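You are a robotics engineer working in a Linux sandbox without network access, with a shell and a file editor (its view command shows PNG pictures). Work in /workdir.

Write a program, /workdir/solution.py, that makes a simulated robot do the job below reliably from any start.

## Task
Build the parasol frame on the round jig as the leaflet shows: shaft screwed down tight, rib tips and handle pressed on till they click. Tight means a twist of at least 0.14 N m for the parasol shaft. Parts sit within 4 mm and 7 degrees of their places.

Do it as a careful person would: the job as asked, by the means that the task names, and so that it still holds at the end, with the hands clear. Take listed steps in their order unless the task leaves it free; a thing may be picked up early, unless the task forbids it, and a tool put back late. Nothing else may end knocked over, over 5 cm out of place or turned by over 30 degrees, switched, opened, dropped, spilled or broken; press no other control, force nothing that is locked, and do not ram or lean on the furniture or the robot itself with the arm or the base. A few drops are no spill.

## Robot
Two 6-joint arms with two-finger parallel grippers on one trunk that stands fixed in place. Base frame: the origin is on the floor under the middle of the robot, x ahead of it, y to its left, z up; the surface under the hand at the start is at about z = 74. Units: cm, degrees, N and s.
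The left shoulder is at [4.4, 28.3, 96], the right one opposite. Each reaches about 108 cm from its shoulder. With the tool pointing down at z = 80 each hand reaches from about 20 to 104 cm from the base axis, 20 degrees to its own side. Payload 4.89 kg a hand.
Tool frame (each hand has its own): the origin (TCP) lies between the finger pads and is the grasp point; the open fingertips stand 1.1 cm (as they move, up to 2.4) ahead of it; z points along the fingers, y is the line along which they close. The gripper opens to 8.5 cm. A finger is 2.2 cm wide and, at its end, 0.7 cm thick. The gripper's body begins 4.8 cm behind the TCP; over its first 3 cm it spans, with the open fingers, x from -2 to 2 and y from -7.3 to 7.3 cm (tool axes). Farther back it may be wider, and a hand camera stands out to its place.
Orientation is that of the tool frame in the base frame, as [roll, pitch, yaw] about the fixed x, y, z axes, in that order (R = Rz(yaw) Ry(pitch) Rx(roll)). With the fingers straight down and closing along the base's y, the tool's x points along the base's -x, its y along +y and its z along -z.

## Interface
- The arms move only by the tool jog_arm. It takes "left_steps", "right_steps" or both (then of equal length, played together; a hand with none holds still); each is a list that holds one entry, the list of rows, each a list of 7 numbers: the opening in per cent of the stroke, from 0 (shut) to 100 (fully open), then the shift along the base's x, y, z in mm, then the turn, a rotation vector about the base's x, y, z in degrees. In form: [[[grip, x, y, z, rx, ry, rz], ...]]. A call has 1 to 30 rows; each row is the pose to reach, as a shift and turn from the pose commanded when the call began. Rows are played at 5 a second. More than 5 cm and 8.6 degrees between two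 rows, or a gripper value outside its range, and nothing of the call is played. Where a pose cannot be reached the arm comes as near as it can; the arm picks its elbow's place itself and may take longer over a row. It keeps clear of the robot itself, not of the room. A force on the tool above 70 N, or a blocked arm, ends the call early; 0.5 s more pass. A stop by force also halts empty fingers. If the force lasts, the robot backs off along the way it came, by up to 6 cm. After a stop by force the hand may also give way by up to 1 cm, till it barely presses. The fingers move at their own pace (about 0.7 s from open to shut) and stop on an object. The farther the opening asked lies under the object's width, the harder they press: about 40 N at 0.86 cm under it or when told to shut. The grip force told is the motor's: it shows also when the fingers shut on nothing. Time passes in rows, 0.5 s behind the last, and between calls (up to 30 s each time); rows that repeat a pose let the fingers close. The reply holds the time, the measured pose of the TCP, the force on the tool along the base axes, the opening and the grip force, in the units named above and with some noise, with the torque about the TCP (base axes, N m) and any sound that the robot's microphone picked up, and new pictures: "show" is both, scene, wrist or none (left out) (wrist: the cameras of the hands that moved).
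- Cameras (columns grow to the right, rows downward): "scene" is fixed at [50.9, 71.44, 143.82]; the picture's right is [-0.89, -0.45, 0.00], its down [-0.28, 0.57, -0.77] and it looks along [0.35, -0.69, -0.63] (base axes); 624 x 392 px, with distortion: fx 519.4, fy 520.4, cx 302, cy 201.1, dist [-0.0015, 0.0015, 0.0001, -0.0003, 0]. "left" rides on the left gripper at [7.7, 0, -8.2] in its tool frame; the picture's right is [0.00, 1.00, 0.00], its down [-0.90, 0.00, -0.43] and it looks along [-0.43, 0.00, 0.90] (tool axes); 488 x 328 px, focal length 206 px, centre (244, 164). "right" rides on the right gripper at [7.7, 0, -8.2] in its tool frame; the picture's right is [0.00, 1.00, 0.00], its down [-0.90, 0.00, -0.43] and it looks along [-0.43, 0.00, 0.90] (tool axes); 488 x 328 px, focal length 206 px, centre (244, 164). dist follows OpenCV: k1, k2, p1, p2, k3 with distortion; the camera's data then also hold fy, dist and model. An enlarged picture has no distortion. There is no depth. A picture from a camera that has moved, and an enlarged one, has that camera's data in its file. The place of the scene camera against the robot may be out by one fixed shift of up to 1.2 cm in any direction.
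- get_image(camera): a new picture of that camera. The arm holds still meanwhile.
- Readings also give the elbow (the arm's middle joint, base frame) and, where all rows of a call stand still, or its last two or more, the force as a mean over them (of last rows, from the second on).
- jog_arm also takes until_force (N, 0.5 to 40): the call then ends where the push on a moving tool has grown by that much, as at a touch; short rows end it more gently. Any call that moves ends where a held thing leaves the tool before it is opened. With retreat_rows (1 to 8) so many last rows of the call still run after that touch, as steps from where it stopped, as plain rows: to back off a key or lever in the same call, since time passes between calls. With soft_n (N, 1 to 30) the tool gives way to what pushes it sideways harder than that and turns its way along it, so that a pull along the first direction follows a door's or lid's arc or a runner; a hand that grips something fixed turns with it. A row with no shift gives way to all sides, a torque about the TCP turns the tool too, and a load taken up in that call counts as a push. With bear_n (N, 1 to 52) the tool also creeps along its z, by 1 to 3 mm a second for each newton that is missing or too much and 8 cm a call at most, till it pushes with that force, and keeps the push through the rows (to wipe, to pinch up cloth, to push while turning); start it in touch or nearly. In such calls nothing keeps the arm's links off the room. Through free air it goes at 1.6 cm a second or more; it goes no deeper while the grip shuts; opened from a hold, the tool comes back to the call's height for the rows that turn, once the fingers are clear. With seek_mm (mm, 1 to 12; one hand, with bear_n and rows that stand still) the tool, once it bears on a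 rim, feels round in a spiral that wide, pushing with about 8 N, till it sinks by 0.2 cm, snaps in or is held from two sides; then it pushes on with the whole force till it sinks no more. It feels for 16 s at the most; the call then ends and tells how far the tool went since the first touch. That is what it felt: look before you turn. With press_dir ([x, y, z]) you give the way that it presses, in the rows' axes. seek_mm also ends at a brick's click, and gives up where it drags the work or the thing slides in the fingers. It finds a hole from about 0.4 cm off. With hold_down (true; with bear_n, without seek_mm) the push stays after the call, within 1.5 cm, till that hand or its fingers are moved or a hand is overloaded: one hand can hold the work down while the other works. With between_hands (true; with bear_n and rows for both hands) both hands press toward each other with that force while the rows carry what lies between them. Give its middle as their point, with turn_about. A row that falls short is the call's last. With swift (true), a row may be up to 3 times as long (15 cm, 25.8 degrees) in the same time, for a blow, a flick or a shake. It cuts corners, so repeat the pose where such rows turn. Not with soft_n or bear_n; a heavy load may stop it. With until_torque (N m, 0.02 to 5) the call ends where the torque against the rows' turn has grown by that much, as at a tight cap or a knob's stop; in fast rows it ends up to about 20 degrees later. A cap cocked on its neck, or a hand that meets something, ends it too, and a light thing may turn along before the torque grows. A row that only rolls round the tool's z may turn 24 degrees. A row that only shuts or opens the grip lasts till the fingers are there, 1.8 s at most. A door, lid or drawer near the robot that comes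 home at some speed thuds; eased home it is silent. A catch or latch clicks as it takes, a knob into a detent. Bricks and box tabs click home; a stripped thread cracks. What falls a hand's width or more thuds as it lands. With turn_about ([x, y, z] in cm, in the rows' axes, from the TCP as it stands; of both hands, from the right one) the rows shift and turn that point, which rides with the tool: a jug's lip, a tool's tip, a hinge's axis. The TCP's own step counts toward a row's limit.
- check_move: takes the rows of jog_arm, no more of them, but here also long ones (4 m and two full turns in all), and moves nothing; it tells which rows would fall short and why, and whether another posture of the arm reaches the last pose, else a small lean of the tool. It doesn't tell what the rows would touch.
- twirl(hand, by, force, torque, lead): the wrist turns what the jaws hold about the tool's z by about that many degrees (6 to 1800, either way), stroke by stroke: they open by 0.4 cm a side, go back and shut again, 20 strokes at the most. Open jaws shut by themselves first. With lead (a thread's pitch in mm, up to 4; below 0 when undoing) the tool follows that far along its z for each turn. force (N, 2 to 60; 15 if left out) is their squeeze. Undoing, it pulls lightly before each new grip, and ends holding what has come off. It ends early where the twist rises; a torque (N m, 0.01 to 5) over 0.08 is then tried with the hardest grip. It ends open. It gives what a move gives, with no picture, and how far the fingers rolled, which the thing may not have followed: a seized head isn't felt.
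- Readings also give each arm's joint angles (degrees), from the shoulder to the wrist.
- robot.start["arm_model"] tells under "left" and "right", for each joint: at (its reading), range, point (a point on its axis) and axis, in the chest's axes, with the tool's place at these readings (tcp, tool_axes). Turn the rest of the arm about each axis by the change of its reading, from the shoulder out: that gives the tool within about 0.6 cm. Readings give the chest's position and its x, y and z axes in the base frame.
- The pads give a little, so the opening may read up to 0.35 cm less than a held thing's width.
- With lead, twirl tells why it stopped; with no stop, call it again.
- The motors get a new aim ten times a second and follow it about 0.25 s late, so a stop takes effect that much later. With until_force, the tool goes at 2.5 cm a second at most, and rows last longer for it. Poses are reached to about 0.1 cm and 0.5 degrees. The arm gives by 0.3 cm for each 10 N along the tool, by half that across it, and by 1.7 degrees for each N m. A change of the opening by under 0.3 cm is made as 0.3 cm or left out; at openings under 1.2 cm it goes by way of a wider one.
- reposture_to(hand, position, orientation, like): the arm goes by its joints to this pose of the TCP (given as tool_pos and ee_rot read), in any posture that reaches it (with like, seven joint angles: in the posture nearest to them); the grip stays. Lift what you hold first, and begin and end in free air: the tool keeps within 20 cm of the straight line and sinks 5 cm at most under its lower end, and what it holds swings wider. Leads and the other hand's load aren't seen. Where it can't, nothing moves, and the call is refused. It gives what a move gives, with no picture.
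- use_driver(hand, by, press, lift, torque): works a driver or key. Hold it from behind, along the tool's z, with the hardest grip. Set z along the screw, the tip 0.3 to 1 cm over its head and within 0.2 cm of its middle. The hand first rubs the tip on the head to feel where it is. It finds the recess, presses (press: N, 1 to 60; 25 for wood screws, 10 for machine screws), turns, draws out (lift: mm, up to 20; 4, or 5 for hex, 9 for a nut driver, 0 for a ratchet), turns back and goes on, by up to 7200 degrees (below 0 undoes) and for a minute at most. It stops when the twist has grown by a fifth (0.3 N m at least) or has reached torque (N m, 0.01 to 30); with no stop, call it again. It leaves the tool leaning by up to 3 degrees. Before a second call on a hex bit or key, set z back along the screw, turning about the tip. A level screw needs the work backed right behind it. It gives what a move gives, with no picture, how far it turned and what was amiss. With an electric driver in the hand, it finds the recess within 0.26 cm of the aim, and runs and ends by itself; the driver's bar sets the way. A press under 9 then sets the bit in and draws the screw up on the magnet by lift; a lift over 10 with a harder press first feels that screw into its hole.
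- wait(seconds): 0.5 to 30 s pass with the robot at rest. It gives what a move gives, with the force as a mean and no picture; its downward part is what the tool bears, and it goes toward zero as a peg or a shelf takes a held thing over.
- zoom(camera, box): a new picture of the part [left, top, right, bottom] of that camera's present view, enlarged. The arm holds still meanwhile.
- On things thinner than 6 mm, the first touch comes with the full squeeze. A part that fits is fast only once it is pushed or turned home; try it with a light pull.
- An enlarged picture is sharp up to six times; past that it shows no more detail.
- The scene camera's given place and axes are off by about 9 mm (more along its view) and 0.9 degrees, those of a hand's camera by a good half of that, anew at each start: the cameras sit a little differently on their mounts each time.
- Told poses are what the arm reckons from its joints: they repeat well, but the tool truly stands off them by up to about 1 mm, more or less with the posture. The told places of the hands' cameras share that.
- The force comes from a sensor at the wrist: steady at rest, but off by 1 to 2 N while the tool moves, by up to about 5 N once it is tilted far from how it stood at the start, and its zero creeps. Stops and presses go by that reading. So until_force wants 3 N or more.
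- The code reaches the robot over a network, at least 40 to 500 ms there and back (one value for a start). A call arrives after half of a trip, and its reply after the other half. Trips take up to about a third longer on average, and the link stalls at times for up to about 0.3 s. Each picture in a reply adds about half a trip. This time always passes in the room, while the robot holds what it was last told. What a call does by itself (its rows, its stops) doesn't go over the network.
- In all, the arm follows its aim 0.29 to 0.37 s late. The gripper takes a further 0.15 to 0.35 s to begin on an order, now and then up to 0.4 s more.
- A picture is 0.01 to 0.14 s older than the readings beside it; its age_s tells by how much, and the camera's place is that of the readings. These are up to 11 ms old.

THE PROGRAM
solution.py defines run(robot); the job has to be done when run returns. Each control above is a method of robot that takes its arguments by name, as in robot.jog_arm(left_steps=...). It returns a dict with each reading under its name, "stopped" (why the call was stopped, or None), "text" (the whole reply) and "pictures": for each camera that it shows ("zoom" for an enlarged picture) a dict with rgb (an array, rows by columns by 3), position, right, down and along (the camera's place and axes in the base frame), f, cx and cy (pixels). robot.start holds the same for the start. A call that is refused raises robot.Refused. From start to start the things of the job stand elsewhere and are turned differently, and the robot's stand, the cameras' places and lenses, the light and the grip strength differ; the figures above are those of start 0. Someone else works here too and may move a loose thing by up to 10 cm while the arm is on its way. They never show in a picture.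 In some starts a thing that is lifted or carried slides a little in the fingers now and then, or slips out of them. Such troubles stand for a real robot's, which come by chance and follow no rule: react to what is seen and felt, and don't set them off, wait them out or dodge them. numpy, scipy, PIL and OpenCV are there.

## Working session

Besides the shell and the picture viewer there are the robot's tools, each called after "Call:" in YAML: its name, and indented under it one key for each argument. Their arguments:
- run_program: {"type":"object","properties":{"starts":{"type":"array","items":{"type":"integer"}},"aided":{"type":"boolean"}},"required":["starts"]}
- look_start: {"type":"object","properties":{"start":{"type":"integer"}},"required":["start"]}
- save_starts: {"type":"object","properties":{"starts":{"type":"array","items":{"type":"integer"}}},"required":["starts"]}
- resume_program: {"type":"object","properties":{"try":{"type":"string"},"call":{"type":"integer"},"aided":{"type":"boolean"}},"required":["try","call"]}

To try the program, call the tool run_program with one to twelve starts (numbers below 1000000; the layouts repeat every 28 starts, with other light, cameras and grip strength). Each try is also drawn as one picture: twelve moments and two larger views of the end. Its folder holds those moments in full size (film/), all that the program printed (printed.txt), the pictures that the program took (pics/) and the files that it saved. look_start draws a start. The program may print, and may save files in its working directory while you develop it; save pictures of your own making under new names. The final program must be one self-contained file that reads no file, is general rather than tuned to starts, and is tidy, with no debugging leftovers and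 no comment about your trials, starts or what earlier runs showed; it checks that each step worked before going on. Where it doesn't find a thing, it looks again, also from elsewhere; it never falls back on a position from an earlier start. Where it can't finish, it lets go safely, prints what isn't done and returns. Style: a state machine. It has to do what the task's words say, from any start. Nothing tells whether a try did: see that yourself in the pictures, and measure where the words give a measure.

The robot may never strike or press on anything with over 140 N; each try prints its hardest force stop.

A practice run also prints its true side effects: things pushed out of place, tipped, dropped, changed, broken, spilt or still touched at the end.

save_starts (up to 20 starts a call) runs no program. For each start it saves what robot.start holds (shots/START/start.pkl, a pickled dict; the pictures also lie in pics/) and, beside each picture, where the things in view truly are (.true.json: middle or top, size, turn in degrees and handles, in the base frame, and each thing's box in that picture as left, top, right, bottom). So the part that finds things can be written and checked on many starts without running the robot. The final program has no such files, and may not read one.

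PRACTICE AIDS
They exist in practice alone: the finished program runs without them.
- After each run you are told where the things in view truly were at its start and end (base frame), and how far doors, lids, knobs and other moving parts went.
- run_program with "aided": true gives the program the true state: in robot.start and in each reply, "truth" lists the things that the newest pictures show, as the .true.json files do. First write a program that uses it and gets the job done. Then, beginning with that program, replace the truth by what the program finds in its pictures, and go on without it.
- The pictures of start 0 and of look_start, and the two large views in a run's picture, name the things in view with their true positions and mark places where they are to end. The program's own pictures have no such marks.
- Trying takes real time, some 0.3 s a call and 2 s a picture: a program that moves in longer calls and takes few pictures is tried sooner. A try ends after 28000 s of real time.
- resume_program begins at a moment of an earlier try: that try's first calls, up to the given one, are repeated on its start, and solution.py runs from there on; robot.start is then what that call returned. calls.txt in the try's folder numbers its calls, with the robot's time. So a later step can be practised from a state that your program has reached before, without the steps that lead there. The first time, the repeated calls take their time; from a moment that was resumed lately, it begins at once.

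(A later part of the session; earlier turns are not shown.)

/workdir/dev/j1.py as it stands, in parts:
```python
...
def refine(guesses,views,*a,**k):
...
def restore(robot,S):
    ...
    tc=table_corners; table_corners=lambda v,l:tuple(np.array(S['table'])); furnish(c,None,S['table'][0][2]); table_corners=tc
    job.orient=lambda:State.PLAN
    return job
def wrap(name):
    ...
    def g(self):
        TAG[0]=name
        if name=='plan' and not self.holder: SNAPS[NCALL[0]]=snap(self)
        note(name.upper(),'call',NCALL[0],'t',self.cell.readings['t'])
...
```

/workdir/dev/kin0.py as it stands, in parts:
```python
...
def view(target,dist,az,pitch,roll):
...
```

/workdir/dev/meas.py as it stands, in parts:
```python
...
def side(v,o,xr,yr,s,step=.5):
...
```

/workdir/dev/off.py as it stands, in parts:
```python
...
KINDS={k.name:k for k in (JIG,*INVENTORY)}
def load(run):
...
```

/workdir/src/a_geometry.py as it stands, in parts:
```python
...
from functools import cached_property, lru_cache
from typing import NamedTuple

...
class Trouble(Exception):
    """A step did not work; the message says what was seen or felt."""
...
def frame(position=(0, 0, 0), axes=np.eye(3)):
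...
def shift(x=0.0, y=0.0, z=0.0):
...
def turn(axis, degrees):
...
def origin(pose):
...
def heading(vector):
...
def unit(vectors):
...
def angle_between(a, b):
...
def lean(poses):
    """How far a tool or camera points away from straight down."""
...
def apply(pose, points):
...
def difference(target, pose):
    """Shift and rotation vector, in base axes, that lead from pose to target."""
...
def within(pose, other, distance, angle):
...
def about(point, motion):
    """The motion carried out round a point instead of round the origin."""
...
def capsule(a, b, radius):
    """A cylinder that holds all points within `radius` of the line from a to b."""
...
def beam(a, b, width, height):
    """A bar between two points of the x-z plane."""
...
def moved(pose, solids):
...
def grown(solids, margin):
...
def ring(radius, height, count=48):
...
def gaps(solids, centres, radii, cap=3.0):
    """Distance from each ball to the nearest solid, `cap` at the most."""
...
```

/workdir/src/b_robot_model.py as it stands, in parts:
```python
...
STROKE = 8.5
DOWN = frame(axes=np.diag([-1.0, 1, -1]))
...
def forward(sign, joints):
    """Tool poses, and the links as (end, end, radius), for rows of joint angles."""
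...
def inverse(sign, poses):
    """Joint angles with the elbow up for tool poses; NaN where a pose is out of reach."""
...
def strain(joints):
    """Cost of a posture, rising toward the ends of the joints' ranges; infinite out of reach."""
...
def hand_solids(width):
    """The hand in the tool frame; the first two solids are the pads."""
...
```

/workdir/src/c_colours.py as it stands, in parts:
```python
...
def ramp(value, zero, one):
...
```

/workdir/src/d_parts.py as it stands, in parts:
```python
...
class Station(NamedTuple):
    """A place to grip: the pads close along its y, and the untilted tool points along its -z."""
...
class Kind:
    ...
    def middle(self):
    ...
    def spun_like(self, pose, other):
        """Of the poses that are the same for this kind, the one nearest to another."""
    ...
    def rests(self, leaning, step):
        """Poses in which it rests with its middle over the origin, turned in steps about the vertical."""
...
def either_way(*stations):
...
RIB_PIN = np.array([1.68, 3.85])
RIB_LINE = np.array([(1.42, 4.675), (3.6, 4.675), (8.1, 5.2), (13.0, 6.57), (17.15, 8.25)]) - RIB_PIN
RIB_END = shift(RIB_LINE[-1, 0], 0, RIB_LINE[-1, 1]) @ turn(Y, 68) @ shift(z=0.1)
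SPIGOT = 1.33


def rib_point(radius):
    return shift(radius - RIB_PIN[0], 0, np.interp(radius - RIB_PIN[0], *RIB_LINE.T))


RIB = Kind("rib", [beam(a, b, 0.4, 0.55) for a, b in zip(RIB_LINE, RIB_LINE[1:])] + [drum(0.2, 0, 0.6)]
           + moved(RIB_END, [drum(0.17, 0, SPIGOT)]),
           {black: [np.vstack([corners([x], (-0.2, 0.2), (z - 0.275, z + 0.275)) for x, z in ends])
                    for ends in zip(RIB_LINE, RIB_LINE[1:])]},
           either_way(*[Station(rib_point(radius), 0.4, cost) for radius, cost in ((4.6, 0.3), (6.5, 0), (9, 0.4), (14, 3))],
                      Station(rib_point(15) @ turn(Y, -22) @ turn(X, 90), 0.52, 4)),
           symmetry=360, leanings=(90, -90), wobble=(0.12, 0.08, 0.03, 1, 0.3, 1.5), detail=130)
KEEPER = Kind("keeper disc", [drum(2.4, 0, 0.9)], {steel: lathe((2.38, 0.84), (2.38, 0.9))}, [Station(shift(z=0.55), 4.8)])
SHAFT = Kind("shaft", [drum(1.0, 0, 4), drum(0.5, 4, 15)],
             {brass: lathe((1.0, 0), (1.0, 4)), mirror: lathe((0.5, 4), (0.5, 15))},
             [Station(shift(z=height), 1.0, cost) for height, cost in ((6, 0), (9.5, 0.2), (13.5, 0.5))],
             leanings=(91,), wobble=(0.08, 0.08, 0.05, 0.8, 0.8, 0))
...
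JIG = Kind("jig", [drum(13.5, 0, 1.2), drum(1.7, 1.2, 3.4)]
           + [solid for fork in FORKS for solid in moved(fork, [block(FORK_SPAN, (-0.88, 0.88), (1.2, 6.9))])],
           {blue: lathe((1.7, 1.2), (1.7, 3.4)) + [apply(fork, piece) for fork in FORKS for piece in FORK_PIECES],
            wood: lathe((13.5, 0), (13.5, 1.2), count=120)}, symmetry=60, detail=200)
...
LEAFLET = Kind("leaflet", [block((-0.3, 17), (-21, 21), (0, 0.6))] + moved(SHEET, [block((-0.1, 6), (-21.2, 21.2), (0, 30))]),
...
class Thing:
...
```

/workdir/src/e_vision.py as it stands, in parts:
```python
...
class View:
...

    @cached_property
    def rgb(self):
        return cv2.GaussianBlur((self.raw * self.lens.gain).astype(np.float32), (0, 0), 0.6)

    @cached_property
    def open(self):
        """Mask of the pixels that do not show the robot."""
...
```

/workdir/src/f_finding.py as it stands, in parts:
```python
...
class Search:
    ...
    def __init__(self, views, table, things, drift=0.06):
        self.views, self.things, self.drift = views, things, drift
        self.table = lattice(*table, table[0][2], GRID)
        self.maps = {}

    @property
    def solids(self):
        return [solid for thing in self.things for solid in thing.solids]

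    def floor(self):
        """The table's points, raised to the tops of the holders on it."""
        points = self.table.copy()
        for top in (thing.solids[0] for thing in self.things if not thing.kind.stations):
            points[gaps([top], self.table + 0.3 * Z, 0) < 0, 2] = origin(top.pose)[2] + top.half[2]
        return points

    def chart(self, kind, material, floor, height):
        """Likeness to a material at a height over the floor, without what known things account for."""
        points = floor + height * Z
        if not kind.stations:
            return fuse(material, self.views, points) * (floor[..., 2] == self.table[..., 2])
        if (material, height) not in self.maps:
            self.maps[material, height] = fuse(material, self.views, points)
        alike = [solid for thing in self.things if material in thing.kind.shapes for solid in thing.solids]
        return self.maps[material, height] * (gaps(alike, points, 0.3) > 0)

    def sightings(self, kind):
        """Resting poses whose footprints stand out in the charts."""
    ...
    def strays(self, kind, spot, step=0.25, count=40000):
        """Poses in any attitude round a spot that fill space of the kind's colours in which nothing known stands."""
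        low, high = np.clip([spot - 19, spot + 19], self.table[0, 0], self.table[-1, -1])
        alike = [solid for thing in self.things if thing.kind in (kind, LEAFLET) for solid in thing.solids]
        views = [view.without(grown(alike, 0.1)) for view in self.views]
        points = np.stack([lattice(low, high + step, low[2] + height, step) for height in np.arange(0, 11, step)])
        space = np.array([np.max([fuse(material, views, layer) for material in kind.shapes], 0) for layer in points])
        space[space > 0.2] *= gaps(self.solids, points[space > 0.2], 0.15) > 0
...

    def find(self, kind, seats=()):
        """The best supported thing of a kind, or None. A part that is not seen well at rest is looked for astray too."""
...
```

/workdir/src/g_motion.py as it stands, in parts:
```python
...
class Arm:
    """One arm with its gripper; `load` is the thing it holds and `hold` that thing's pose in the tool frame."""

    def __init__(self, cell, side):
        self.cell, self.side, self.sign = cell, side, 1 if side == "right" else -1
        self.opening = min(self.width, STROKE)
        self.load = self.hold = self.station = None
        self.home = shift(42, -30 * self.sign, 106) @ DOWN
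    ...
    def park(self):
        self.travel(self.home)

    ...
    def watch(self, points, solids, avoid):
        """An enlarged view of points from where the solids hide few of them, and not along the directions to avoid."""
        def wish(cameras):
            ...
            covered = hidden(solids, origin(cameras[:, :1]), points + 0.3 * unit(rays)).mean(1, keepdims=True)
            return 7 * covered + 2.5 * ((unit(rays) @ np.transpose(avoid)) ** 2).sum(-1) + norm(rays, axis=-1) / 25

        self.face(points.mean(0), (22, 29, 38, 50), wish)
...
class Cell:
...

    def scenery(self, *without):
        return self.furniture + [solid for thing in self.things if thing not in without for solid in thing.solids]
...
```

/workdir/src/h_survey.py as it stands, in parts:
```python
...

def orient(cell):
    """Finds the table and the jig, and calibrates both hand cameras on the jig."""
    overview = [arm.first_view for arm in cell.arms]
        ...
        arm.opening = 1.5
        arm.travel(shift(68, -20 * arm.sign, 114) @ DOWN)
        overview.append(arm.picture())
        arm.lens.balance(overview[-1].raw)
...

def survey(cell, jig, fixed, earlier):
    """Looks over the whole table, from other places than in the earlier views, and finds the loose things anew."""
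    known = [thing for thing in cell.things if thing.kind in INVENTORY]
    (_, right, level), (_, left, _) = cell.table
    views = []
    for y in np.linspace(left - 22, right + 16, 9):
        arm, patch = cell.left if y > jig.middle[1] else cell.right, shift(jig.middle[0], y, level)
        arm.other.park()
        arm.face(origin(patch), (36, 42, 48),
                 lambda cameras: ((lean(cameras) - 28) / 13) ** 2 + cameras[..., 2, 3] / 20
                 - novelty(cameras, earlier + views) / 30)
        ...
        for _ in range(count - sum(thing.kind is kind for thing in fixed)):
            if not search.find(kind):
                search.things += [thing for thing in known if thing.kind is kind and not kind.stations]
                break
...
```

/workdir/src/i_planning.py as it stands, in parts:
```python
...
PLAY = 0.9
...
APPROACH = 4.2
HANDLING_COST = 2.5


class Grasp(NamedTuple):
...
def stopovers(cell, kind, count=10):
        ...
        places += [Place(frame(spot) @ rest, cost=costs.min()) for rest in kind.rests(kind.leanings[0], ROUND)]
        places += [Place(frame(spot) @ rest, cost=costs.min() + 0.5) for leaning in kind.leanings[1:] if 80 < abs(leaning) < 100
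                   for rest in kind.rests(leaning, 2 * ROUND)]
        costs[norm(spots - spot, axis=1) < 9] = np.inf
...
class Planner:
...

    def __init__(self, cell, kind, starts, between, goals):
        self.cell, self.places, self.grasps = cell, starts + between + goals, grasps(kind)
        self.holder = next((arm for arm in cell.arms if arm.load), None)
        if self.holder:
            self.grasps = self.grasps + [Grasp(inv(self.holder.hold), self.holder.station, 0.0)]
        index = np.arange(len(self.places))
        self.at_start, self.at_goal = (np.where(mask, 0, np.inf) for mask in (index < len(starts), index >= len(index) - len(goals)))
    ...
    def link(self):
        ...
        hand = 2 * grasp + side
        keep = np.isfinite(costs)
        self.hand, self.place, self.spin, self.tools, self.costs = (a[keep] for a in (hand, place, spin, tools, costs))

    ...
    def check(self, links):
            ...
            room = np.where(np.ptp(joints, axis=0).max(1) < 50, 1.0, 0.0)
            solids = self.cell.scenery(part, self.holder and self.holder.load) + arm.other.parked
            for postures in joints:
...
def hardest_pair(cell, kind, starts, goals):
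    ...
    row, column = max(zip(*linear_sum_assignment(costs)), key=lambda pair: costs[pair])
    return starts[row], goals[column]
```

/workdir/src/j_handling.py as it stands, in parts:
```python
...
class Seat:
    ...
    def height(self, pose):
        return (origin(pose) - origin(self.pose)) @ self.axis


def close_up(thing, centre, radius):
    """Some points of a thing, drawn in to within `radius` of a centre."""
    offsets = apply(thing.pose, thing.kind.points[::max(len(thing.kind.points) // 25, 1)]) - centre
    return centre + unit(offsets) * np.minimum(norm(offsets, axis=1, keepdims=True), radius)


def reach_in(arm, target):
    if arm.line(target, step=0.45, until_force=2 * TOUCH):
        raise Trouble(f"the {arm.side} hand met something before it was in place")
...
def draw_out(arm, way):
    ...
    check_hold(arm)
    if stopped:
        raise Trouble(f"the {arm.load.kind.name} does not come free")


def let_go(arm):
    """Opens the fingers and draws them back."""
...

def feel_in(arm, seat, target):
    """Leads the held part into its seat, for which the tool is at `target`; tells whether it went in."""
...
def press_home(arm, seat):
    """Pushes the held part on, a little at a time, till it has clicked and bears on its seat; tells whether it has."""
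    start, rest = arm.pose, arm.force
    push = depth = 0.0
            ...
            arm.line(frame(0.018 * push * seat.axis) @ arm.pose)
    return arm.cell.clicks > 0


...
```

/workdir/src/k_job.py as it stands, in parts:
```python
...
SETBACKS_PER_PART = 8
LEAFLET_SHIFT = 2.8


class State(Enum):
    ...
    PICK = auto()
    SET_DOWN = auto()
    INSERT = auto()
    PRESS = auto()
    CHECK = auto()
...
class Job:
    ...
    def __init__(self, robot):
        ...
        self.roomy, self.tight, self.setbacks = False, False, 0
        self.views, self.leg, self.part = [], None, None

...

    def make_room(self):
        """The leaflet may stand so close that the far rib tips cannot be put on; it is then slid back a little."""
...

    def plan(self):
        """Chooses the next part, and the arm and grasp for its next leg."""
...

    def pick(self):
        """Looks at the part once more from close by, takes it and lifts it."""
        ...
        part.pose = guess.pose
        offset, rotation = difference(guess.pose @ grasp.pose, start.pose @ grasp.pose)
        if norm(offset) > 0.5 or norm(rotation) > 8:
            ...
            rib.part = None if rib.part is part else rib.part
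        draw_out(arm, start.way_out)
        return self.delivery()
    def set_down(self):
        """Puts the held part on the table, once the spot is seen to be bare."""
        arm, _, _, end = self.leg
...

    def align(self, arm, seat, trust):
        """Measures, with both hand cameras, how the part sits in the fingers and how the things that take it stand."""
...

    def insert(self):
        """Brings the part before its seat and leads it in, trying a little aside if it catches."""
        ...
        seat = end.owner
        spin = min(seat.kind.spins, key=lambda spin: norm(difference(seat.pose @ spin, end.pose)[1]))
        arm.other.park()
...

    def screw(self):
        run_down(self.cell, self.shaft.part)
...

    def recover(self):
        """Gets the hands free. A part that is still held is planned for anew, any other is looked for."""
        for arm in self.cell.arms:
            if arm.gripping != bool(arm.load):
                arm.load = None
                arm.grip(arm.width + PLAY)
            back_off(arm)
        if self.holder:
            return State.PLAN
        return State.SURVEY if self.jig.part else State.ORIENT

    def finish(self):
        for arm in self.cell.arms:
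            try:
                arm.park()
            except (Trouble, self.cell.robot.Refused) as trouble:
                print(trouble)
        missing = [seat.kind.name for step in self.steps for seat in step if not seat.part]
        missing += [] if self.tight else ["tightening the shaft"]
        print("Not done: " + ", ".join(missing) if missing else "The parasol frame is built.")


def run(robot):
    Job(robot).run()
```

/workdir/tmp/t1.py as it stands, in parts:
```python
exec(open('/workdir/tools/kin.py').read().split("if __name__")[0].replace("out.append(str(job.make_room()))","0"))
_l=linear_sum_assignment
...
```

View /workdir/tmp/m.png

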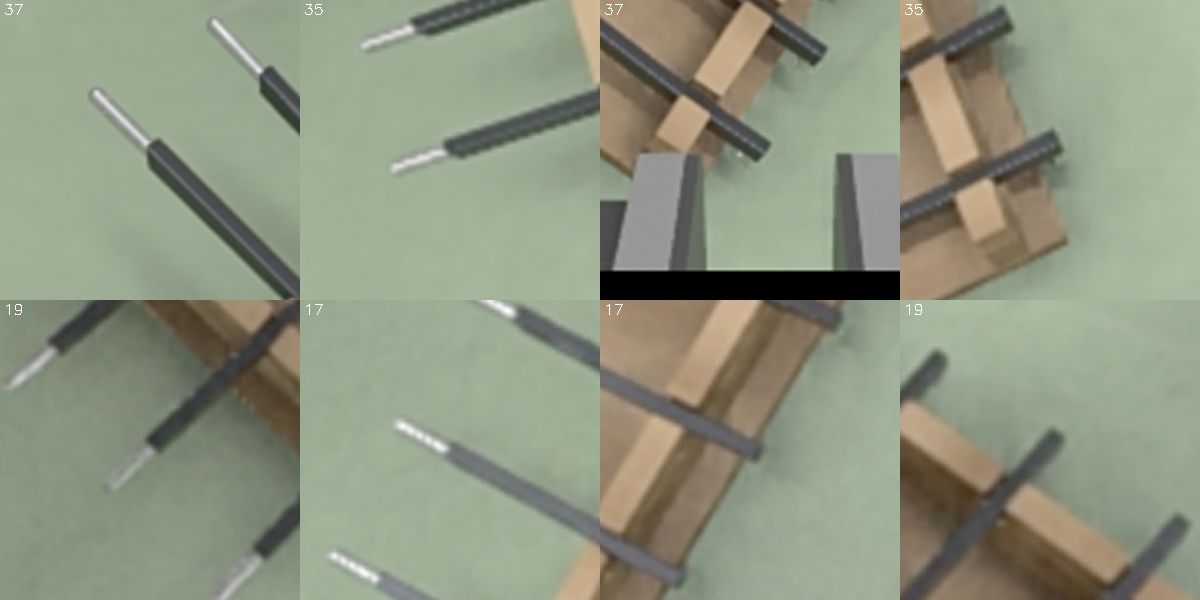

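```bash
cd /workdir && tools/e <<'E'
sub('d_','''SPIGOT = 1.33


def rib_point(radius):
    return shift(radius - RIB_PIN[0], 0, np.interp(radius - RIB_PIN[0], *RIB_LINE.T))


''','''RIB_CHORD = beam(RIB_LINE[0], RIB_LINE[-1], 0, 0).pose
SPIGOT = 1.33


def rib_point(radius):
    return shift(radius - RIB_PIN[0], 0, np.interp(radius - RIB_PIN[0], *RIB_LINE.T))


PASSING_STATIONS = either_way(Station(rib_point(14), 0.4, 3),
                              *[Station(rib_point(radius) @ turn(Y, -slope) @ turn(X, 90), 0.52, cost)
                                for radius, slope, cost in ((15, 22, 4), (12, 16, 4.5), (3, 0, 6))])
''','''           either_way(*[Station(rib_point(radius), 0.4, cost) for radius, cost in ((4.6, 0.3), (6.5, 0), (9, 0.4), (14, 3))],
                      Station(rib_point(15) @ turn(Y, -22) @ turn(X, 90), 0.52, 4)),
''','''           either_way(*[Station(rib_point(radius), 0.4, cost) for radius, cost in ((4.6, 0.3), (6.5, 0), (9, 0.4))])
           + PASSING_STATIONS,
''')
s=open('/workdir/src/f_finding.py').read()
s=s.replace('''        alike = [solid for thing in self.things if thing.kind in (kind, LEAFLET) for solid in thing.solids]
        views = [view.without(grown(alike, 0.1)) for view in self.views]
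''','').replace('fuse(material, views, layer)','fuse(material, self.views, layer)')
a=s.index('    def find(')
s=s[:a]+'''    def astray(self, kind, seats, spot):
        """Guesses in the seats and round a spot, made with all that might be taken for the kind masked out."""
        alike = grown([solid for thing in self.things if thing.kind in (kind, LEAFLET) for solid in thing.solids], 0.1)
        search = Search([view.without(alike) for view in self.views], self.corners, self.things)
        guesses = [search.test(kind, pose, ASKEW) for pose in search.strays(kind, spot)]
        return [self.test(kind, pose, ASKEW) for pose in seats] + list(filter(self.has_room, guesses))

    def right_way_round(self, rib):
        """A rib's bar looks the same end for end; the bright spigot tells how it lies."""
        poses = rib @ RIB_CHORD @ turn(Z, [0, 180]) @ inv(RIB_CHORD)
        return poses[fuse(steel, self.views, apply(poses @ RIB_END, np.outer([0.3, 0.6, 0.9], Z))).sum(1).argmax()]

    def find(self, kind, seats=(), spot=None):
        """The best supported thing of a kind, or None. If one was lost at a spot, it need not lie flat."""
        berthed = [guess for pose in self.berths(kind) if (guess := self.test(kind, pose, BERTHED)).rating > 0.4]
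        resting = berthed or [guess for pose in self.sightings(kind)
                              if (guess := self.test(kind, pose, RESTING)).rating > 0.52 and self.has_room(guess)]
        need, astray = max([0.52] + [guess.rating + 0.06 for guess in resting]), []
        if spot is not None and not berthed and need < 0.92:
            astray = [guess for guess in self.astray(kind, seats, spot) if guess.rating > need]
        if not resting + astray:
            return None
        pose = max(resting + astray, key=lambda guess: guess.rating).pose
        self.things.append(Thing(kind, self.right_way_round(pose) if kind is RIB and not berthed else pose, bool(astray)))
        return self.things[-1]
'''
s=s.replace('''        self.views, self.things, self.drift = views, things, drift
''','''        self.views, self.corners, self.things, self.drift = views, table, things, drift
''').replace('np.clip([spot - 19, spot + 19], self.table[0, 0], self.table[-1, -1])','np.clip([spot - 19, spot + 19], *self.corners)')
open('/workdir/src/f_finding.py','w').write(s)

sub('g_','''    """One arm with its gripper; `load` is the thing it holds and `hold` that thing's pose in the tool frame."""
''','''    """One arm with its gripper; `load` is the thing it holds and `hold` that thing's pose in the tool frame.

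    While the other arm works it waits at `home`, or at the pose `offer` if it holds its load out to be taken.
    """
''','self.load = self.hold = self.station = None','self.load = self.hold = self.station = self.offer = None',
'''    @cached_property
    def parked(self):
        """The room that the arm takes up at home."""
        links = forward(self.sign, inverse(self.sign, self.home))[1]
        return grown(moved(self.home, hand_solids(STROKE)) + [capsule(*link) for link in links], ARM_MARGIN)
''','''    @property
    def waiting(self):
        return self.home if self.offer is None else self.offer

    @property
    def parked(self):
        """The room that the arm takes up while it waits."""
        links = forward(self.sign, inverse(self.sign, self.waiting))[1]
        hand = hand_solids(STROKE if self.offer is None else self.width)
        return grown(moved(self.waiting, hand) + [capsule(*link) for link in links], ARM_MARGIN)
''','self.travel(self.home)','self.travel(self.waiting)',
'''            return 7 * covered + 2.5 * ((unit(rays) @ np.transpose(avoid)) ** 2).sum(-1) + norm(rays, axis=-1) / 25
''','''            return (7 * covered + 2.5 * ((unit(rays) @ np.transpose(avoid)) ** 2).sum(-1) + norm(rays, axis=-1) / 25
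                    + 1.2 * ramp(angle_between(rays, origin(self.pose @ self.camera) - points.mean(0)), 25, 10))
''','''        """An enlarged view of points from where the solids hide few of them, and not along the directions to avoid."""''',
'''        """An enlarged view of points from a new place, where the solids hide few of them and not along what to avoid."""''',
'''    def scenery(self, *without):''','''    @property
    def holder(self):
        return next((arm for arm in self.arms if arm.load and arm.offer is None), None)

    def scenery(self, *without):''')

sub('h_','''def orient(cell):
    """Finds the table and the jig, and calibrates both hand cameras on the jig."""''','''def orient(cell, spread):
    """Finds the table and the jig from places that vary by `spread`, and calibrates both hand cameras on the jig."""''',
'''        arm.travel(shift(68, -20 * arm.sign, 114) @ DOWN)
''','''        arm.travel(frame([68, -20 * arm.sign, 114] + spread * cell.random.uniform([-1, -1, 0], 1)) @ DOWN)
''','''def survey(cell, jig, fixed, earlier):
    """Looks over the whole table, from other places than in the earlier views, and finds the loose things anew."""
''','''def survey(cell, jig, fixed, earlier, seats, spot):
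    """Looks over the whole table, from other places than in the earlier views, and finds the loose things anew.

    If a part for one of the `seats` was lost at a `spot`, that is looked at more closely.
    """
''','''    (_, right, level), (_, left, _) = cell.table
    views = []
    for y in np.linspace(left - 22, right + 16, 9):
        arm, patch = cell.left if y > jig.middle[1] else cell.right, shift(jig.middle[0], y, level)
''','''    (_, right, level), (_, left, _) = cell.table
    patches = [shift(jig.middle[0], y, level) for y in np.linspace(left - 22, right + 16, 9)]
    patches += [] if spot is None else list(frame(np.clip(spot + ring(4, 0, 4), *cell.table) + 3 * Z))
    views = []
    for patch in sorted(patches, key=lambda patch: -patch[1, 3]):
        arm = cell.left if patch[1, 3] > jig.middle[1] else cell.right
''','''            if not search.find(kind):
''','''            poses = [seat.pose for seat in seats if seat.kind is kind]
            if not search.find(kind, poses, spot if poses else None):
''')

sub('i_','''    def __init__(self, cell, kind, starts, between, goals):
        self.cell, self.places, self.grasps = cell, starts + between + goals, grasps(kind)
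        self.holder = next((arm for arm in cell.arms if arm.load), None)
        if self.holder:
            self.grasps = self.grasps + [Grasp(inv(self.holder.hold), self.holder.station, 0.0)]
''','''    def __init__(self, cell, kind, starts, between, goals, stations=None):
        self.cell, self.places, self.holder = cell, starts + between + goals, cell.holder
        self.grasps = [grasp for grasp in grasps(kind) if any(grasp.station is each for each in stations or kind.stations)]
        self.part = starts[0].owner if len(starts) == 1 else None
        if self.holder:
            self.part = self.holder.load
            self.grasps.append(Grasp(inv(self.holder.hold), self.holder.station, 0.0))
''','''        keep = np.isfinite(costs)
''','''        keep = np.isfinite(costs) & np.array([arm.offer is None for arm in self.cell.arms])[side]
''','self.cell.scenery(part, self.holder and self.holder.load)','self.cell.scenery(part, self.part)',
''' for leaning in kind.leanings[1:] if 80 < abs(leaning) < 100
''',''' for leaning in kind.leanings[1:]
''','''    return starts[row], goals[column]''','''    return starts[row], goals[column]


def plan_offer(arm, centre, goals):
    """Sets where an arm holds out its rib near a centre, and gives the leg on which the other arm takes it on."""
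    tools = (frame(centre) @ VIEW_DIRECTIONS[:, None] @ VIEW_ROLLS).reshape(-1, 4, 4)
    tools = tools @ frame(-apply(arm.hold, RIB.middle))
    joints = inverse(arm.sign, tools)
    costs = (strain(joints) + angle_between(tools[:, :3, 2], arm.sign * Y - 1.5 * Z) / 20
             + angle_between((tools @ arm.hold)[:, :3, 2], arm.sign * Y + 1.5 * Z) / 20)
    order = np.argsort(costs + arm.cell.random.random(len(costs)))[:min(np.isfinite(costs).sum(), 80)]
    best = np.inf, None, None
    for i in order[arm.room(joints[order], arm.cell.scenery(arm.load) + arm.other.parked) > TRAVEL_MARGIN]:
        arm.offer = tools[i]
        start = Place(tools[i] @ arm.hold, 0.3 * Z, arm.load)
        planner = Planner(arm.cell, RIB, [start], [], goals + [start._replace(cost=4 * PASSING_COST)])
        if planner.cost + costs[i] / 2 < best[0]:
            best = planner.cost + costs[i] / 2, tools[i], planner.first_leg
    _, arm.offer, leg = best
    return leg''','''HANDLING_COST = 2.5
''','''HANDLING_COST = 2.5
PASSING_COST = 17
''')

sub('j_','''        return (origin(pose) - origin(self.pose)) @ self.axis
''','''        return (origin(pose) - origin(self.pose)) @ self.axis

    def guides(self, pose):
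        """Whether a part in this pose is in the seat, if only part of the way."""
        return norm(origin(inv(self.pose) @ pose)[:2]) < 0.7 and -0.35 < self.height(pose) < self.entry

    def holds(self, pose, clicked):
        """Whether a part in this pose is home."""
        allowed = 0.35 + self.short if not self.push else 0.35 if clicked else self.short / 2
        return self.guides(pose) and self.height(pose) < allowed and angle_between(pose[:3, 2], self.axis) < 7
''','''    if stopped:
        raise Trouble(f"the {arm.load.kind.name} does not come free")
''','''    if stopped:
        name = arm.load.kind.name
        let_go(arm)
        raise Trouble(f"the {name} does not come free")
''','''    arm.load = None
    arm.grip(max(''','''    arm.load = arm.offer = None
    arm.grip(max(''','''def feel_in(arm, seat, target):''','''def measure_hold(arm, views, marks=(), trust=0.04):
    """Finds how the part sits in the fingers and how the marks stand. A hold that has not changed gains by `trust`."""
    part, pivot = arm.load, arm.pose @ shift(z=1.5)

    def fit(pose, slack=SLID, credit=0.0, others=()):
        guesses = [Guess(part.kind, pose, slack, pivot, arm.cell.scenery(part))]
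        guesses += [Guess(mark.kind, mark.pose, mark.kind.wobble, mark.pose, arm.cell.scenery(mark)) for mark in others]
        refine(guesses, views, 0.5, drift=0.1)
        return guesses[0].rating + credit - angle_between(pose[:3, 2], part.pose[:3, 2]) / 2500, guesses

    fits = [fit(part.pose, HELD_FAST, trust, marks), fit(part.pose, SLID, 0, marks)]
    poses = [part.pose @ about(part.kind.middle, turn(X, angle)) @ lookalike
             for angle in (0, 180) for lookalike in (frame(), *part.kind.lookalikes)]
    if fits[1][1][0].support < 0.7:
        poses += [pivot @ shift(x, 0, z) @ turn(Y, pitch) @ inv(pivot) @ part.pose
                  for x, z in ((0, 0), (-0.9, 0), (0.9, 0), (0, 0.9)) for pitch in (-32, -20, -10, 0, 10, 20, 32)]
    fits.append(fit(max(map(fit, poses), key=itemgetter(0))[1][0].pose, SLID, -0.03, marks))
    held, *guesses = max(fits, key=itemgetter(0))[1]
    if held.support < 0.42:
        raise Trouble(f"the {part.kind.name} is not seen in the fingers")
    arm.hold = inv(arm.pose) @ part.kind.spun_like(held.pose, part.pose)
    for mark, guess in zip(marks, guesses):
        if mark.kind is not JIG and guess.support > 0.4:
            mark.pose = guess.pose
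    part.pose = arm.pose @ arm.hold


def feel_in(arm, seat, target):''','''    """Pushes the held part on, a little at a time, till it has clicked and bears on its seat; tells whether it has."""
''','''    """Pushes the held part on, a little at a time, till it has clicked and bears on its seat."""
''','''    return arm.cell.clicks > 0
''','')
sub('a_','from typing','from operator import itemgetter\nfrom typing')

s=open('/workdir/src/k_job.py').read()
def rep(a,b,new):
    global s
    i=s.index(a); j=s.index(b,i); s=s[:i]+new+s[j:]
s=s.replace('    SET_DOWN = auto()\n','    SET_DOWN = auto()\n    OFFER = auto()\n')
s=s.replace('self.views, self.leg, self.part = [], None, None','self.views, self.leg, self.part, self.lost_at = [], None, None, None')
rep('    @property\n    def holder','    def make_room','''    @property
    def loose(self):
        """The parts for the empty seats."""
        kinds = {seat.kind for seat in self.empty_seats}
        return [thing for thing in self.cell.things if thing.kind in kinds and thing not in self.fitted]

    def orient(self):
        self.jig.part = orient(self.cell, min(3 * self.setbacks, 8))
        return State.SURVEY

    def survey(self):
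        self.views = survey(self.cell, self.jig.part, self.fitted, self.views, self.empty_seats, self.lost_at)
        for seat, part in itertools.product(self.empty_seats, self.loose):
            if seat.holds(part.pose, self.cell.clicks):
                self.accept(seat, part)
        return State.PLAN if self.roomy else State.MAKE_ROOM

    def accept(self, seat, part):
        part.pose = seat.pose @ turn(Z, heading((inv(seat.pose) @ part.pose)[:3, 0]))
        seat.part, self.setbacks = part, 0

''')
rep('    def plan(self)','    def pick(self)','''    def whereabouts(self, part):
        ways = [seat.place.way_out for seat in self.empty_seats if seat.guides(part.pose)]
        return Place(part.pose, *ways[:1], owner=part)

    def plan(self):
        """Chooses the next part, and the arm and grasp for its next leg. Parts that lie on others go first."""
        cell = self.cell
        if self.shaft.part and not self.tight:
            return State.SCREW
        if not self.empty_seats:
            return State.FINISH
        kind, starts, goals = self.empty_seats[0].kind, [], [seat.place for seat in self.empty_seats]
        if not cell.holder:
            if len(self.loose) < (len(goals) if self.setbacks < 2 else 1):
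                raise Trouble(f"a {kind.name} is not in sight")
            first = [arm.load for arm in cell.arms if arm.load] + [part for part in self.loose if part.stray]
            starts = [self.whereabouts(part) for part in first[:1] or self.loose]
        if kind is RIB:
            if starts:
                starts, goals = ([place] for place in hardest_pair(cell, RIB, starts, goals))
            planner, self.aims = Planner(cell, RIB, starts, [], goals), [goal.owner for goal in goals]
            if planner.cost > PASSING_COST:
                if cell.holder:
                    return State.OFFER
                offered = any(arm.load for arm in cell.arms)
                planner = Planner(cell, RIB, starts, [], starts, None if offered or self.setbacks > 3 else PASSING_STATIONS)
        else:
            planner = Planner(cell, kind, starts, stopovers(cell, kind), goals[:1])
        self.leg = planner.first_leg
        if self.leg is None:
            raise Trouble(f"no grasp brings the {kind.name} to its place")
        return self.delivery() if cell.holder else State.PICK

    def replan(self):
        self.setbacks += 0.25
        return State.PLAN if self.setbacks < SETBACKS_PER_PART else State.FINISH

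    def delivery(self):
        owner = self.leg.end.owner
        return State.SET_DOWN if owner is None else State.INSERT if isinstance(owner, Seat) else State.OFFER

''')
rep('        offset, rotation = difference(guess.pose @ grasp.pose','        draw_out(arm, start.way_out)','''        if not within(guess.pose @ grasp.pose, start.pose @ grasp.pose, 0.5, 8):
            return self.replan()
        take(arm, part, grasp, guess.pose @ grasp.pose)
        if arm.other.load:
            let_go(arm.other)
''')
s=s.replace('"""Puts the held part on the table, once the spot is seen to be bare."""','"""Lowers the held part till it touches the table, and lets go."""')
rep('    def align(self','    def insert(self)','''    def offer(self):
        """Holds a rib out to the other hand, which can bring it to its seat."""
        arm = self.cell.holder
        goals = [seat.place._replace(cost=2 * PASSING_COST * (seat not in self.aims)) for seat in self.empty_seats]
        self.leg = plan_offer(arm, [MEETING_X, self.jig.part.middle[1] / 2, origin(self.jig.part.pose)[2] + 14], goals)
        if self.leg is None:
            raise Trouble("the rib cannot be passed to the other hand")
        arm.other.park()
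        arm.park()
        check_hold(arm)
        points = apply(self.part.pose, RIB.points)
        own = arm.picture(points)
        avoid = [unit(self.part.middle - origin(own.pose)), self.part.pose[:3, 0]]
        measure_hold(arm, [own, arm.other.watch(points, self.cell.scenery(self.part) + arm.solids, avoid)])
        start = self.leg.start._replace(pose=self.part.pose)
        self.leg = Planner(self.cell, RIB, [start], [], goals).first_leg
        return State.PICK if self.leg else self.replan()

    def align(self, arm, seat, trust):
        """Measures, with both hand cameras, how the part sits in the fingers and how the things that take it stand."""
        part, is_rib = arm.load, arm.load.kind is RIB
        marks = list(dict.fromkeys(mark.part for mark in (self.jig, self.crown, seat.base) if mark.part))
        points = close_up(part, origin(part.pose), 9 if is_rib else 4)
        points = np.vstack([points - depth * seat.axis for depth in (0, 1.5, 0 if is_rib else 3.5)])
        own = arm.picture(points)
        ray = unit(points.mean(0) - origin(own.pose))
        avoid = [ray, 0.7 * np.cross(ray, arm.pose[:3, 1]), 0.6 * seat.axis, is_rib * part.pose[:3, 0]]
        other = arm.other.watch(points, self.cell.scenery(part, *marks) + grown(arm.solids, 0.15), avoid)
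        measure_hold(arm, [own, other], marks, trust)

''')
rep('        spin = min(seat.kind.spins','    def screw','''        spin, planned = inv(seat.pose) @ seat.kind.spun_like(seat.pose, end.pose), arm.hold
        arm.other.park()
        arm.travel(frame(end.way_out) @ end.pose @ inv(arm.hold))
        for attempt in range(7):
            check_hold(arm)
            if attempt % 3 == 0:
                self.align(arm, seat, 0.04 if attempt % 2 == 0 else -0.04)
                if not within(inv(arm.hold), inv(planned), 1.2, 7):
                    return self.replan()
            reach = 0.08 * np.sqrt(attempt * (1 + self.setbacks % 3))
            target = seat.pose @ frame(origin(turn(Z, 137.5 * attempt + 50 * self.setbacks) @ shift(reach))) @ spin @ inv(arm.hold)
            arm.settle(frame(end.way_out) @ target)
            self.cell.clicks = 0
            if feel_in(arm, seat, target):
                return State.PRESS if seat.push else State.CHECK
            draw_out(arm, end.way_out - seat.height(self.part.pose) * seat.axis)
        self.cell.mishaps.append(target)
        raise Trouble(f"the {seat.kind.name} does not go in")

    def look(self):
        """Views of the part from where both hands are."""
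        points = close_up(self.part, origin(self.part.pose), 15)
        return [arm.picture(points) for arm in self.cell.arms]

    def press(self):
        """Presses the part on. If no click is heard, it is let go only if it is seen to be home."""
        arm, _, _, end = self.leg
        press_home(arm, end.owner)
        if not self.cell.clicks:
            check_hold(arm)
            try:
                measure_hold(arm, self.look(), trust=0)
                if not end.owner.holds(self.part.pose, False):
                    raise Trouble(f"the {self.part.kind.name} has not clicked")
            except Trouble:
                draw_out(arm, end.way_out)
                raise
        return State.CHECK

    def check(self):
        """Lets go, and sees with both cameras that the part stays in its seat."""
        arm, seat, part = self.leg.arm, self.leg.end.owner, self.part
        let_go(arm)
        guess = Guess(part.kind, part.pose, (0.3, 0.3, 0.3, 1.5, 1.5, 1.5), around=self.cell.scenery(part))
        refine([guess], self.look(), 0.5, drift=0.08)
        if guess.support < 0.45 or not seat.holds(guess.pose, self.cell.clicks):
            raise Trouble(f"the {part.kind.name} is not seen in its place")
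        part.pose = guess.pose
        self.accept(seat, part)
        return State.PLAN

''')
rep('    def recover(self)','        missing = [','''    def recover(self):
        """Gets the hands free. A part that is still held is planned for anew, any other is looked for."""
        if self.part and self.part not in self.fitted:
            self.lost_at = self.part.middle
        for arm in self.cell.arms:
            arm.offer = None
            if arm.gripping != bool(arm.load):
                arm.load = None
                arm.grip(arm.width + PLAY)
            back_off(arm)
        if self.cell.holder:
            return State.PLAN
        return State.SURVEY if self.jig.part else State.ORIENT

    def put_away(self):
        """Sets down a part that is still held: on the bare table if it can, else on what is under it."""
        if arm := self.cell.holder:
            back_off(arm)
            self.leg = Planner(self.cell, self.part.kind, [], [], stopovers(self.cell, self.part.kind)).first_leg
            if self.leg:
                return self.set_down()
            arm.line(shift(z=self.cell.table[0][2] - origin(arm.pose)[2]) @ arm.pose, step=0.45, until_force=TOUCH)
            let_go(arm)

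    def finish(self):
        for step in (self.recover, self.put_away, self.cell.left.park, self.cell.right.park):
            try:
                step()
            except (Trouble, self.cell.robot.Refused) as trouble:
                print(trouble)
''')
s=s.replace('''            back_off(arm)
            self.leg = Planner(self.cell, self.part.kind''','''            self.leg = Planner(self.cell, self.part.kind''')
s=s.replace('LEAFLET_SHIFT = 2.8\n','LEAFLET_SHIFT = 2.8\nMEETING_X = 77.0\n').replace('self.views, self.leg, self.part, self.lost_at = [], None, None, None','self.views, self.aims = [], []\n        self.leg = self.part = self.lost_at = None')
open('/workdir/src/k_job.py','w').write(s)
E
sed -i 's/not self.holder: SNAPS/not any(a.load for a in self.cell.arms): SNAPS/; s/if name==.plan. and r in(State.PICK,State.INSERT,State.SET_DOWN)/if name in("plan","offer") and r in(State.PICK,State.INSERT,State.SET_DOWN)/; s/    job.orient=lambda:State.PLAN/    job.orient=lambda:State.PLAN; job.roomy=True/' dev/j1.py; tools/mk.sh src/*.py
```

```text
built
```

```bash
cd /workdir && tools/e <<'E'
sub('g_','''1.2 * ramp(angle_between(rays, origin(self.pose @ self.camera) - points.mean(0)), 25, 10))''','''1.2 * (norm(origin(cameras) - origin(self.pose @ self.camera), axis=-1) < 11))''')
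sub('i_','''> TRAVEL_MARGIN]:
        arm.offer''','''> TRAVEL_MARGIN][:25]:
        arm.offer''','0.3 * Z, arm.load)','PASSING_WAY, arm.load)','''PASSING_COST = 17
''','''PASSING_COST = 17
PASSING_WAY = 0.3 * Z
''')
sub('k_','''        return Place(part.pose, *ways[:1], owner=part)
''','''        ways += [PASSING_WAY for arm in self.cell.arms if arm.load is part]
        return Place(part.pose, *ways[:1], owner=part)
''','''        start = self.leg.start._replace(pose=self.part.pose)
        self.leg = Planner(self.cell, RIB, [start], [], goals).first_leg
''','''        self.leg = Planner(self.cell, RIB, [self.whereabouts(self.part)], [], goals).first_leg
''')
s=open('/workdir/tools/kin.py').read()
s=s[:s.index('def dry')]+'''
Arm.picture=lambda s,p=None:type('V',(),dict(pose=s.pose@s.camera))
Arm.gripping=property(lambda s:bool(s.load))
def match(k,p,*a,**kw): return Guess(k,p,RESTING,support=1)
def measure_hold(*a,**k): pass
def refine(gs,*a,**k):
    for g in gs: g.support=1
def take(arm,part,grasp,target):
    arm.line(target); arm.grip(grasp.station.width); arm.load,arm.station,arm.hold=part,grasp.station,inv(grasp.pose)
def feel_in(arm,seat,target): arm.line(target); arm.cell.clicks=1; return True
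def press_home(*a): pass
def survey(*a): return []
def run_down(c,s): arm,t=find_stroke(c,s,SHAFT.stations[-1],200); arm.play(t); let_go(arm)
def tighten(c,s): arm,t=find_stroke(c,s,Station(shift(z=2.8),2.0),60); arm.play(t); let_go(arm); return 1
def _sd(self):
    arm,_,_,end=self.leg; arm.other.park(); arm.travel(frame(end.way_out)@end.pose@inv(arm.hold)); arm.line(end.pose@inv(arm.hold)); let_go(arm); return State.PLAN
Job.set_down=_sd; Job.orient=lambda s:State.MAKE_ROOM
SETBACKS_PER_PART=2
def setup(n,move=(0,0)):
    rb=Fake(n%28); job=Job(rb); c=job.cell
    c.things=[Thing(KINDS[k],shift(*move)@p) for k,p in LAY[n]]; jig=job.jig.part=next(t for t in c.things if t.kind is JIG)
    x,y,z=origin(jig.pose); globals()['table_corners']=lambda v,l:(np.array([x-21,y-60,z]),np.array([x+37.5,y+60,z])); furnish(c,None,z)
    return job
def dry(job,only=None,name=''):
    c=job.cell; out=[]; t0=time.time(); jig=job.jig.part
    def plan():
        while only and job.empty_seats and job.empty_seats[0].kind.name not in only:
            s=job.empty_seats[0]; p=job.loose[0]; p.pose=s.pose; s.part=p; job.tight=True
        return Job.plan(job)
    def pick():
        arm,g,start,end=job.leg; K=start.owner.kind
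        to="%.0f"%heading(apply(end.pose,K.middle)-jig.middle) if isinstance(end.owner,Seat) else 'pass' if end.owner else 'table'
        out.append(f'{K.name[-4:]}:{arm.side[0]}{[i for i,s in enumerate(K.stations) if s is g.station][0]} {lean(start.pose@g.pose):.0f}>{lean(end.pose@g.pose):.0f} e{inverse(arm.sign,end.pose@g.pose)[2]:.0f} {to}')
        return Job.pick(job)
    job.plan,job.pick=plan,pick; job.run()
    print(f'== {name} jig {origin(jig.pose)[:2].round()} t={c.readings["t"]:.0f} cpu={time.time()-t0:.0f}',' | '.join(out),flush=True)
if __name__=='__main__':
    for a in sys.argv[2:]:
        n,*mv=map(int,a.split(',')); dry(setup(n,mv or (0,0)),None if sys.argv[1]=='all' else sys.argv[1].split(','),a)
'''
open('/workdir/tools/kin.py','w').write(s)
E
cat > tmp/t3.py <<'E'
exec(open('/workdir/tools/kin.py').read().split("if __name__")[0])
rng=np.random.default_rng(1)
for n in (0,9,1,5,11,13,4,7):
    job=setup(n); c=job.cell; x,y,z=origin(job.jig.part.pose)
    ribs=[t for t in c.things if t.kind is RIB]; rib=ribs.pop(); skip=rng.integers(6)
    for i,s in enumerate(job.ribs):
        if i!=skip: s.part=ribs.pop(); s.part.pose=s.pose
    while 1:
        R=RIB.rests(rng.choice([90,-90]),10); rib.pose=shift(x+rng.uniform(-15,8),y+rng.uniform(5,30),z)@R[rng.integers(len(R))]
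        B=carried(RIB,rib.pose)
        if gaps([s for t in c.things if t is not rib for s in t.solids],B[:,:3],B[:,3]).min()>.3: break
    dry(job,['rib'],n)
E
export OMP_NUM_THREADS=1 OPENBLAS_NUM_THREADS=1; (timeout 500 python3 tmp/t3.py > tmp/k1.txt 2>&1 &) ; timeout 500 python3 tools/kin.py rib 4 9 12; sleep 45; cat tmp/k1.txt
```

```text
MAKE_ROOM: no hand has room to slide the leaflet back
The parasol frame is built.
== 4 jig [92. -4.] t=269 cpu=11 rib:r0 40>40 e51 30 | rib:l3 50>50 e8 -90 | rib:l0 20>20 e13 90 | rib:l4 10>10 e18 -150 | rib:l2 40>40 e31 -30 | rib:l3 10>10 e43 150
The parasol frame is built.
== 9 jig [87.  1.] t=262 cpu=9 rib:l2 30>30 e37 -90 | rib:l2 30>30 e38 30 | rib:l2 20>20 e32 -30 | rib:l2 0>0 e36 90 | rib:l2 0>0 e39 -150 | rib:l3 0>0 e51 150
The parasol frame is built.
== 12 jig [82. -4.] t=243 cpu=9 rib:l2 20>20 e38 30 | rib:l2 20>20 e41 -30 | rib:l2 20>20 e38 -90 | rib:l2 0>0 e45 -150 | rib:l3 0>0 e57 150 | rib:l2 0>0 e46 90
The parasol frame is built.
== 0 jig [82.  1.] t=135 cpu=23 rib:l8 0>0 e100 pass | rib:r0 27>27 e84 pass | rib:l7 43>50 e77 -150
The parasol frame is built.
== 9 jig [87.  1.] t=83 cpu=8 rib:l8 0>0 e76 pass | rib:r0 38>0 e28 -90
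PICK: the right arm has no free way to [78. -7. 87.]
The parasol frame is built.
== 1 jig [82. -4.] t=105 cpu=25 rib:l8 0>0 e82 pass | rib:r0 27>27 e86 pass | rib:l7 10>20 e65 90
```

```bash
cd /workdir && sleep 60; cat tmp/k1.txt | tail -12; sed -i 's/^PASSING_COST = 17/PASSING_COST = 12.5/' src/i_planning.py; export OMP_NUM_THREADS=1 OPENBLAS_NUM_THREADS=1; (timeout 500 python3 tools/kin.py rib 0 1 2 3 5 6 7 > tmp/k2.txt 2>&1 &); timeout 500 python3 tools/kin.py rib 4 8 9 10 11 12 13; cat tmp/k2.txt
```

```text
== 5 jig [82. -9.] t=133 cpu=23 rib:l8 0>0 e60 pass | rib:r0 27>27 e88 pass | rib:l7 3>20 e89 150
MAKE_ROOM: no hand has room to slide the leaflet back
The parasol frame is built.
== 11 jig [ 87. -14.] t=80 cpu=8 rib:l8 0>0 e67 pass | rib:r0 42>30 e54 90
The parasol frame is built.
== 13 jig [87.  1.] t=136 cpu=15 rib:l10 0>0 e71 pass | rib:r0 39>39 e93 pass | rib:l7 7>0 e71 150
MAKE_ROOM: no hand has room to slide the leaflet back
PLAN: no grasp brings the rib to its place
Not done: rib, keeper disc, shaft, runner, handle, rib tip, rib tip, rib tip, rib tip, rib tip, rib tip
== 4 jig [92. -4.] t=6 cpu=0 
The parasol frame is built.
== 7 jig [87.  1.] t=84 cpu=11 rib:l8 0>0 e97 pass | rib:r1 38>0 e40 -150
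MAKE_ROOM: no hand has room to slide the leaflet back
PLAN: no grasp brings the rib to its place
PLAN: no grasp brings the rib to its place
Not done: rib, rib, rib, rib, rib, keeper disc, shaft, runner, handle, rib tip, rib tip, rib tip, rib tip, rib tip, rib tip
== 4 jig [92. -4.] t=79 cpu=21 rib:l6 0>0 e33 pass | rib:r0 24>40 e52 30
The parasol frame is built.
== 8 jig [87.  1.] t=285 cpu=9 rib:l2 30>30 e37 -90 | rib:l2 30>30 e38 30 | rib:l2 20>20 e32 -30 | rib:l2 10>10 e43 90 | rib:l2 0>0 e39 -150 | rib:l3 0>0 e51 150
The parasol frame is built.
== 9 jig [87.  1.] t=262 cpu=8 rib:l2 30>30 e37 -90 | rib:l2 30>30 e38 30 | rib:l2 20>20 e32 -30 | rib:l2 0>0 e36 90 | rib:l2 0>0 e39 -150 | rib:l3 0>0 e51 150
The parasol frame is built.
== 10 jig [87. -9.] t=263 cpu=10 rib:r2 20>20 e35 -90 | rib:r2 30>30 e58 30 | rib:l2 20>20 e29 -150 | rib:r2 30>30 e52 -30 | rib:l2 20>20 e35 90 | rib:l3 10>10 e49 150
The parasol frame is built.
== 11 jig [ 87. -14.] t=281 cpu=11 rib:l2 40>40 e25 -30 | rib:r2 40>40 e70 30 | rib:l2 20>20 e23 90 | rib:r2 30>30 e37 -90 | rib:r2 20>20 e38 150 | rib:r3 10>10 e52 -150
The parasol frame is built.
== 12 jig [82. -4.] t=243 cpu=8 rib:l2 20>20 e38 30 | rib:l2 20>20 e41 -30 | rib:l2 20>20 e38 -90 | rib:l2 0>0 e45 -150 | rib:l3 0>0 e57 150 | rib:l2 0>0 e46 90
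The parasol frame is built.
== 13 jig [87.  1.] t=271 cpu=10 rib:l2 10>10 e64 150 | rib:l2 30>30 e37 -90 | rib:l2 30>30 e38 30 | rib:l2 20>20 e32 -30 | rib:l2 10>10 e43 90 | rib:l2 0>0 e39 -150
The parasol frame is built.
== 0 jig [82.  1.] t=250 cpu=10 rib:l2 10>10 e34 -30 | rib:l2 10>10 e39 30 | rib:l2 10>10 e39 -90 | rib:l3 0>0 e64 150 | rib:l2 0>0 e54 -150 | rib:l2 0>0 e53 90
The parasol frame is built.
== 1 jig [82. -4.] t=245 cpu=9 rib:l3 0>0 e57 150 | rib:l2 20>20 e38 30 | rib:l2 20>20 e38 -90 | rib:l2 20>20 e41 -30 | rib:l2 0>0 e45 -150 | rib:l2 0>0 e46 90
The parasol frame is built.
== 2 jig [82. -9.] t=266 cpu=11 rib:l2 30>30 e44 -30 | rib:r2 20>20 e52 -90 | rib:r2 20>20 e61 30 | rib:l2 10>10 e40 -150 | rib:l2 10>10 e45 90 | rib:l3 0>0 e48 150
The parasol frame is built.
== 3 jig [82.  1.] t=248 cpu=9 rib:l2 10>10 e75 150 | rib:l2 10>10 e34 -30 | rib:l2 10>10 e39 30 | rib:l2 10>10 e39 -90 | rib:l2 0>0 e53 90 | rib:l2 0>0 e54 -150
The parasol frame is built.
== 5 jig [82. -9.] t=276 cpu=10 rib:r2 10>10 e48 30 | rib:l2 10>10 e45 90 | rib:l2 10>10 e40 -150 | rib:r2 0>0 e62 -90 | rib:r2 0>0 e66 150 | rib:r2 0>0 e41 -30
The parasol frame is built.
== 6 jig [82. -9.] t=251 cpu=11 rib:l3 0>0 e49 150 | rib:r2 10>10 e51 -30 | rib:l2 10>10 e46 90 | rib:r2 10>10 e58 -90 | rib:l2 10>10 e40 -150 | rib:r2 10>10 e48 30
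The parasol frame is built.
== 7 jig [87.  1.] t=254 cpu=9 rib:l2 30>30 e37 -90 | rib:l2 30>30 e38 30 | rib:l2 20>20 e32 -30 | rib:l2 10>10 e43 90 | rib:l0 10>10 e21 -150 | rib:l3 0>0 e51 150
```

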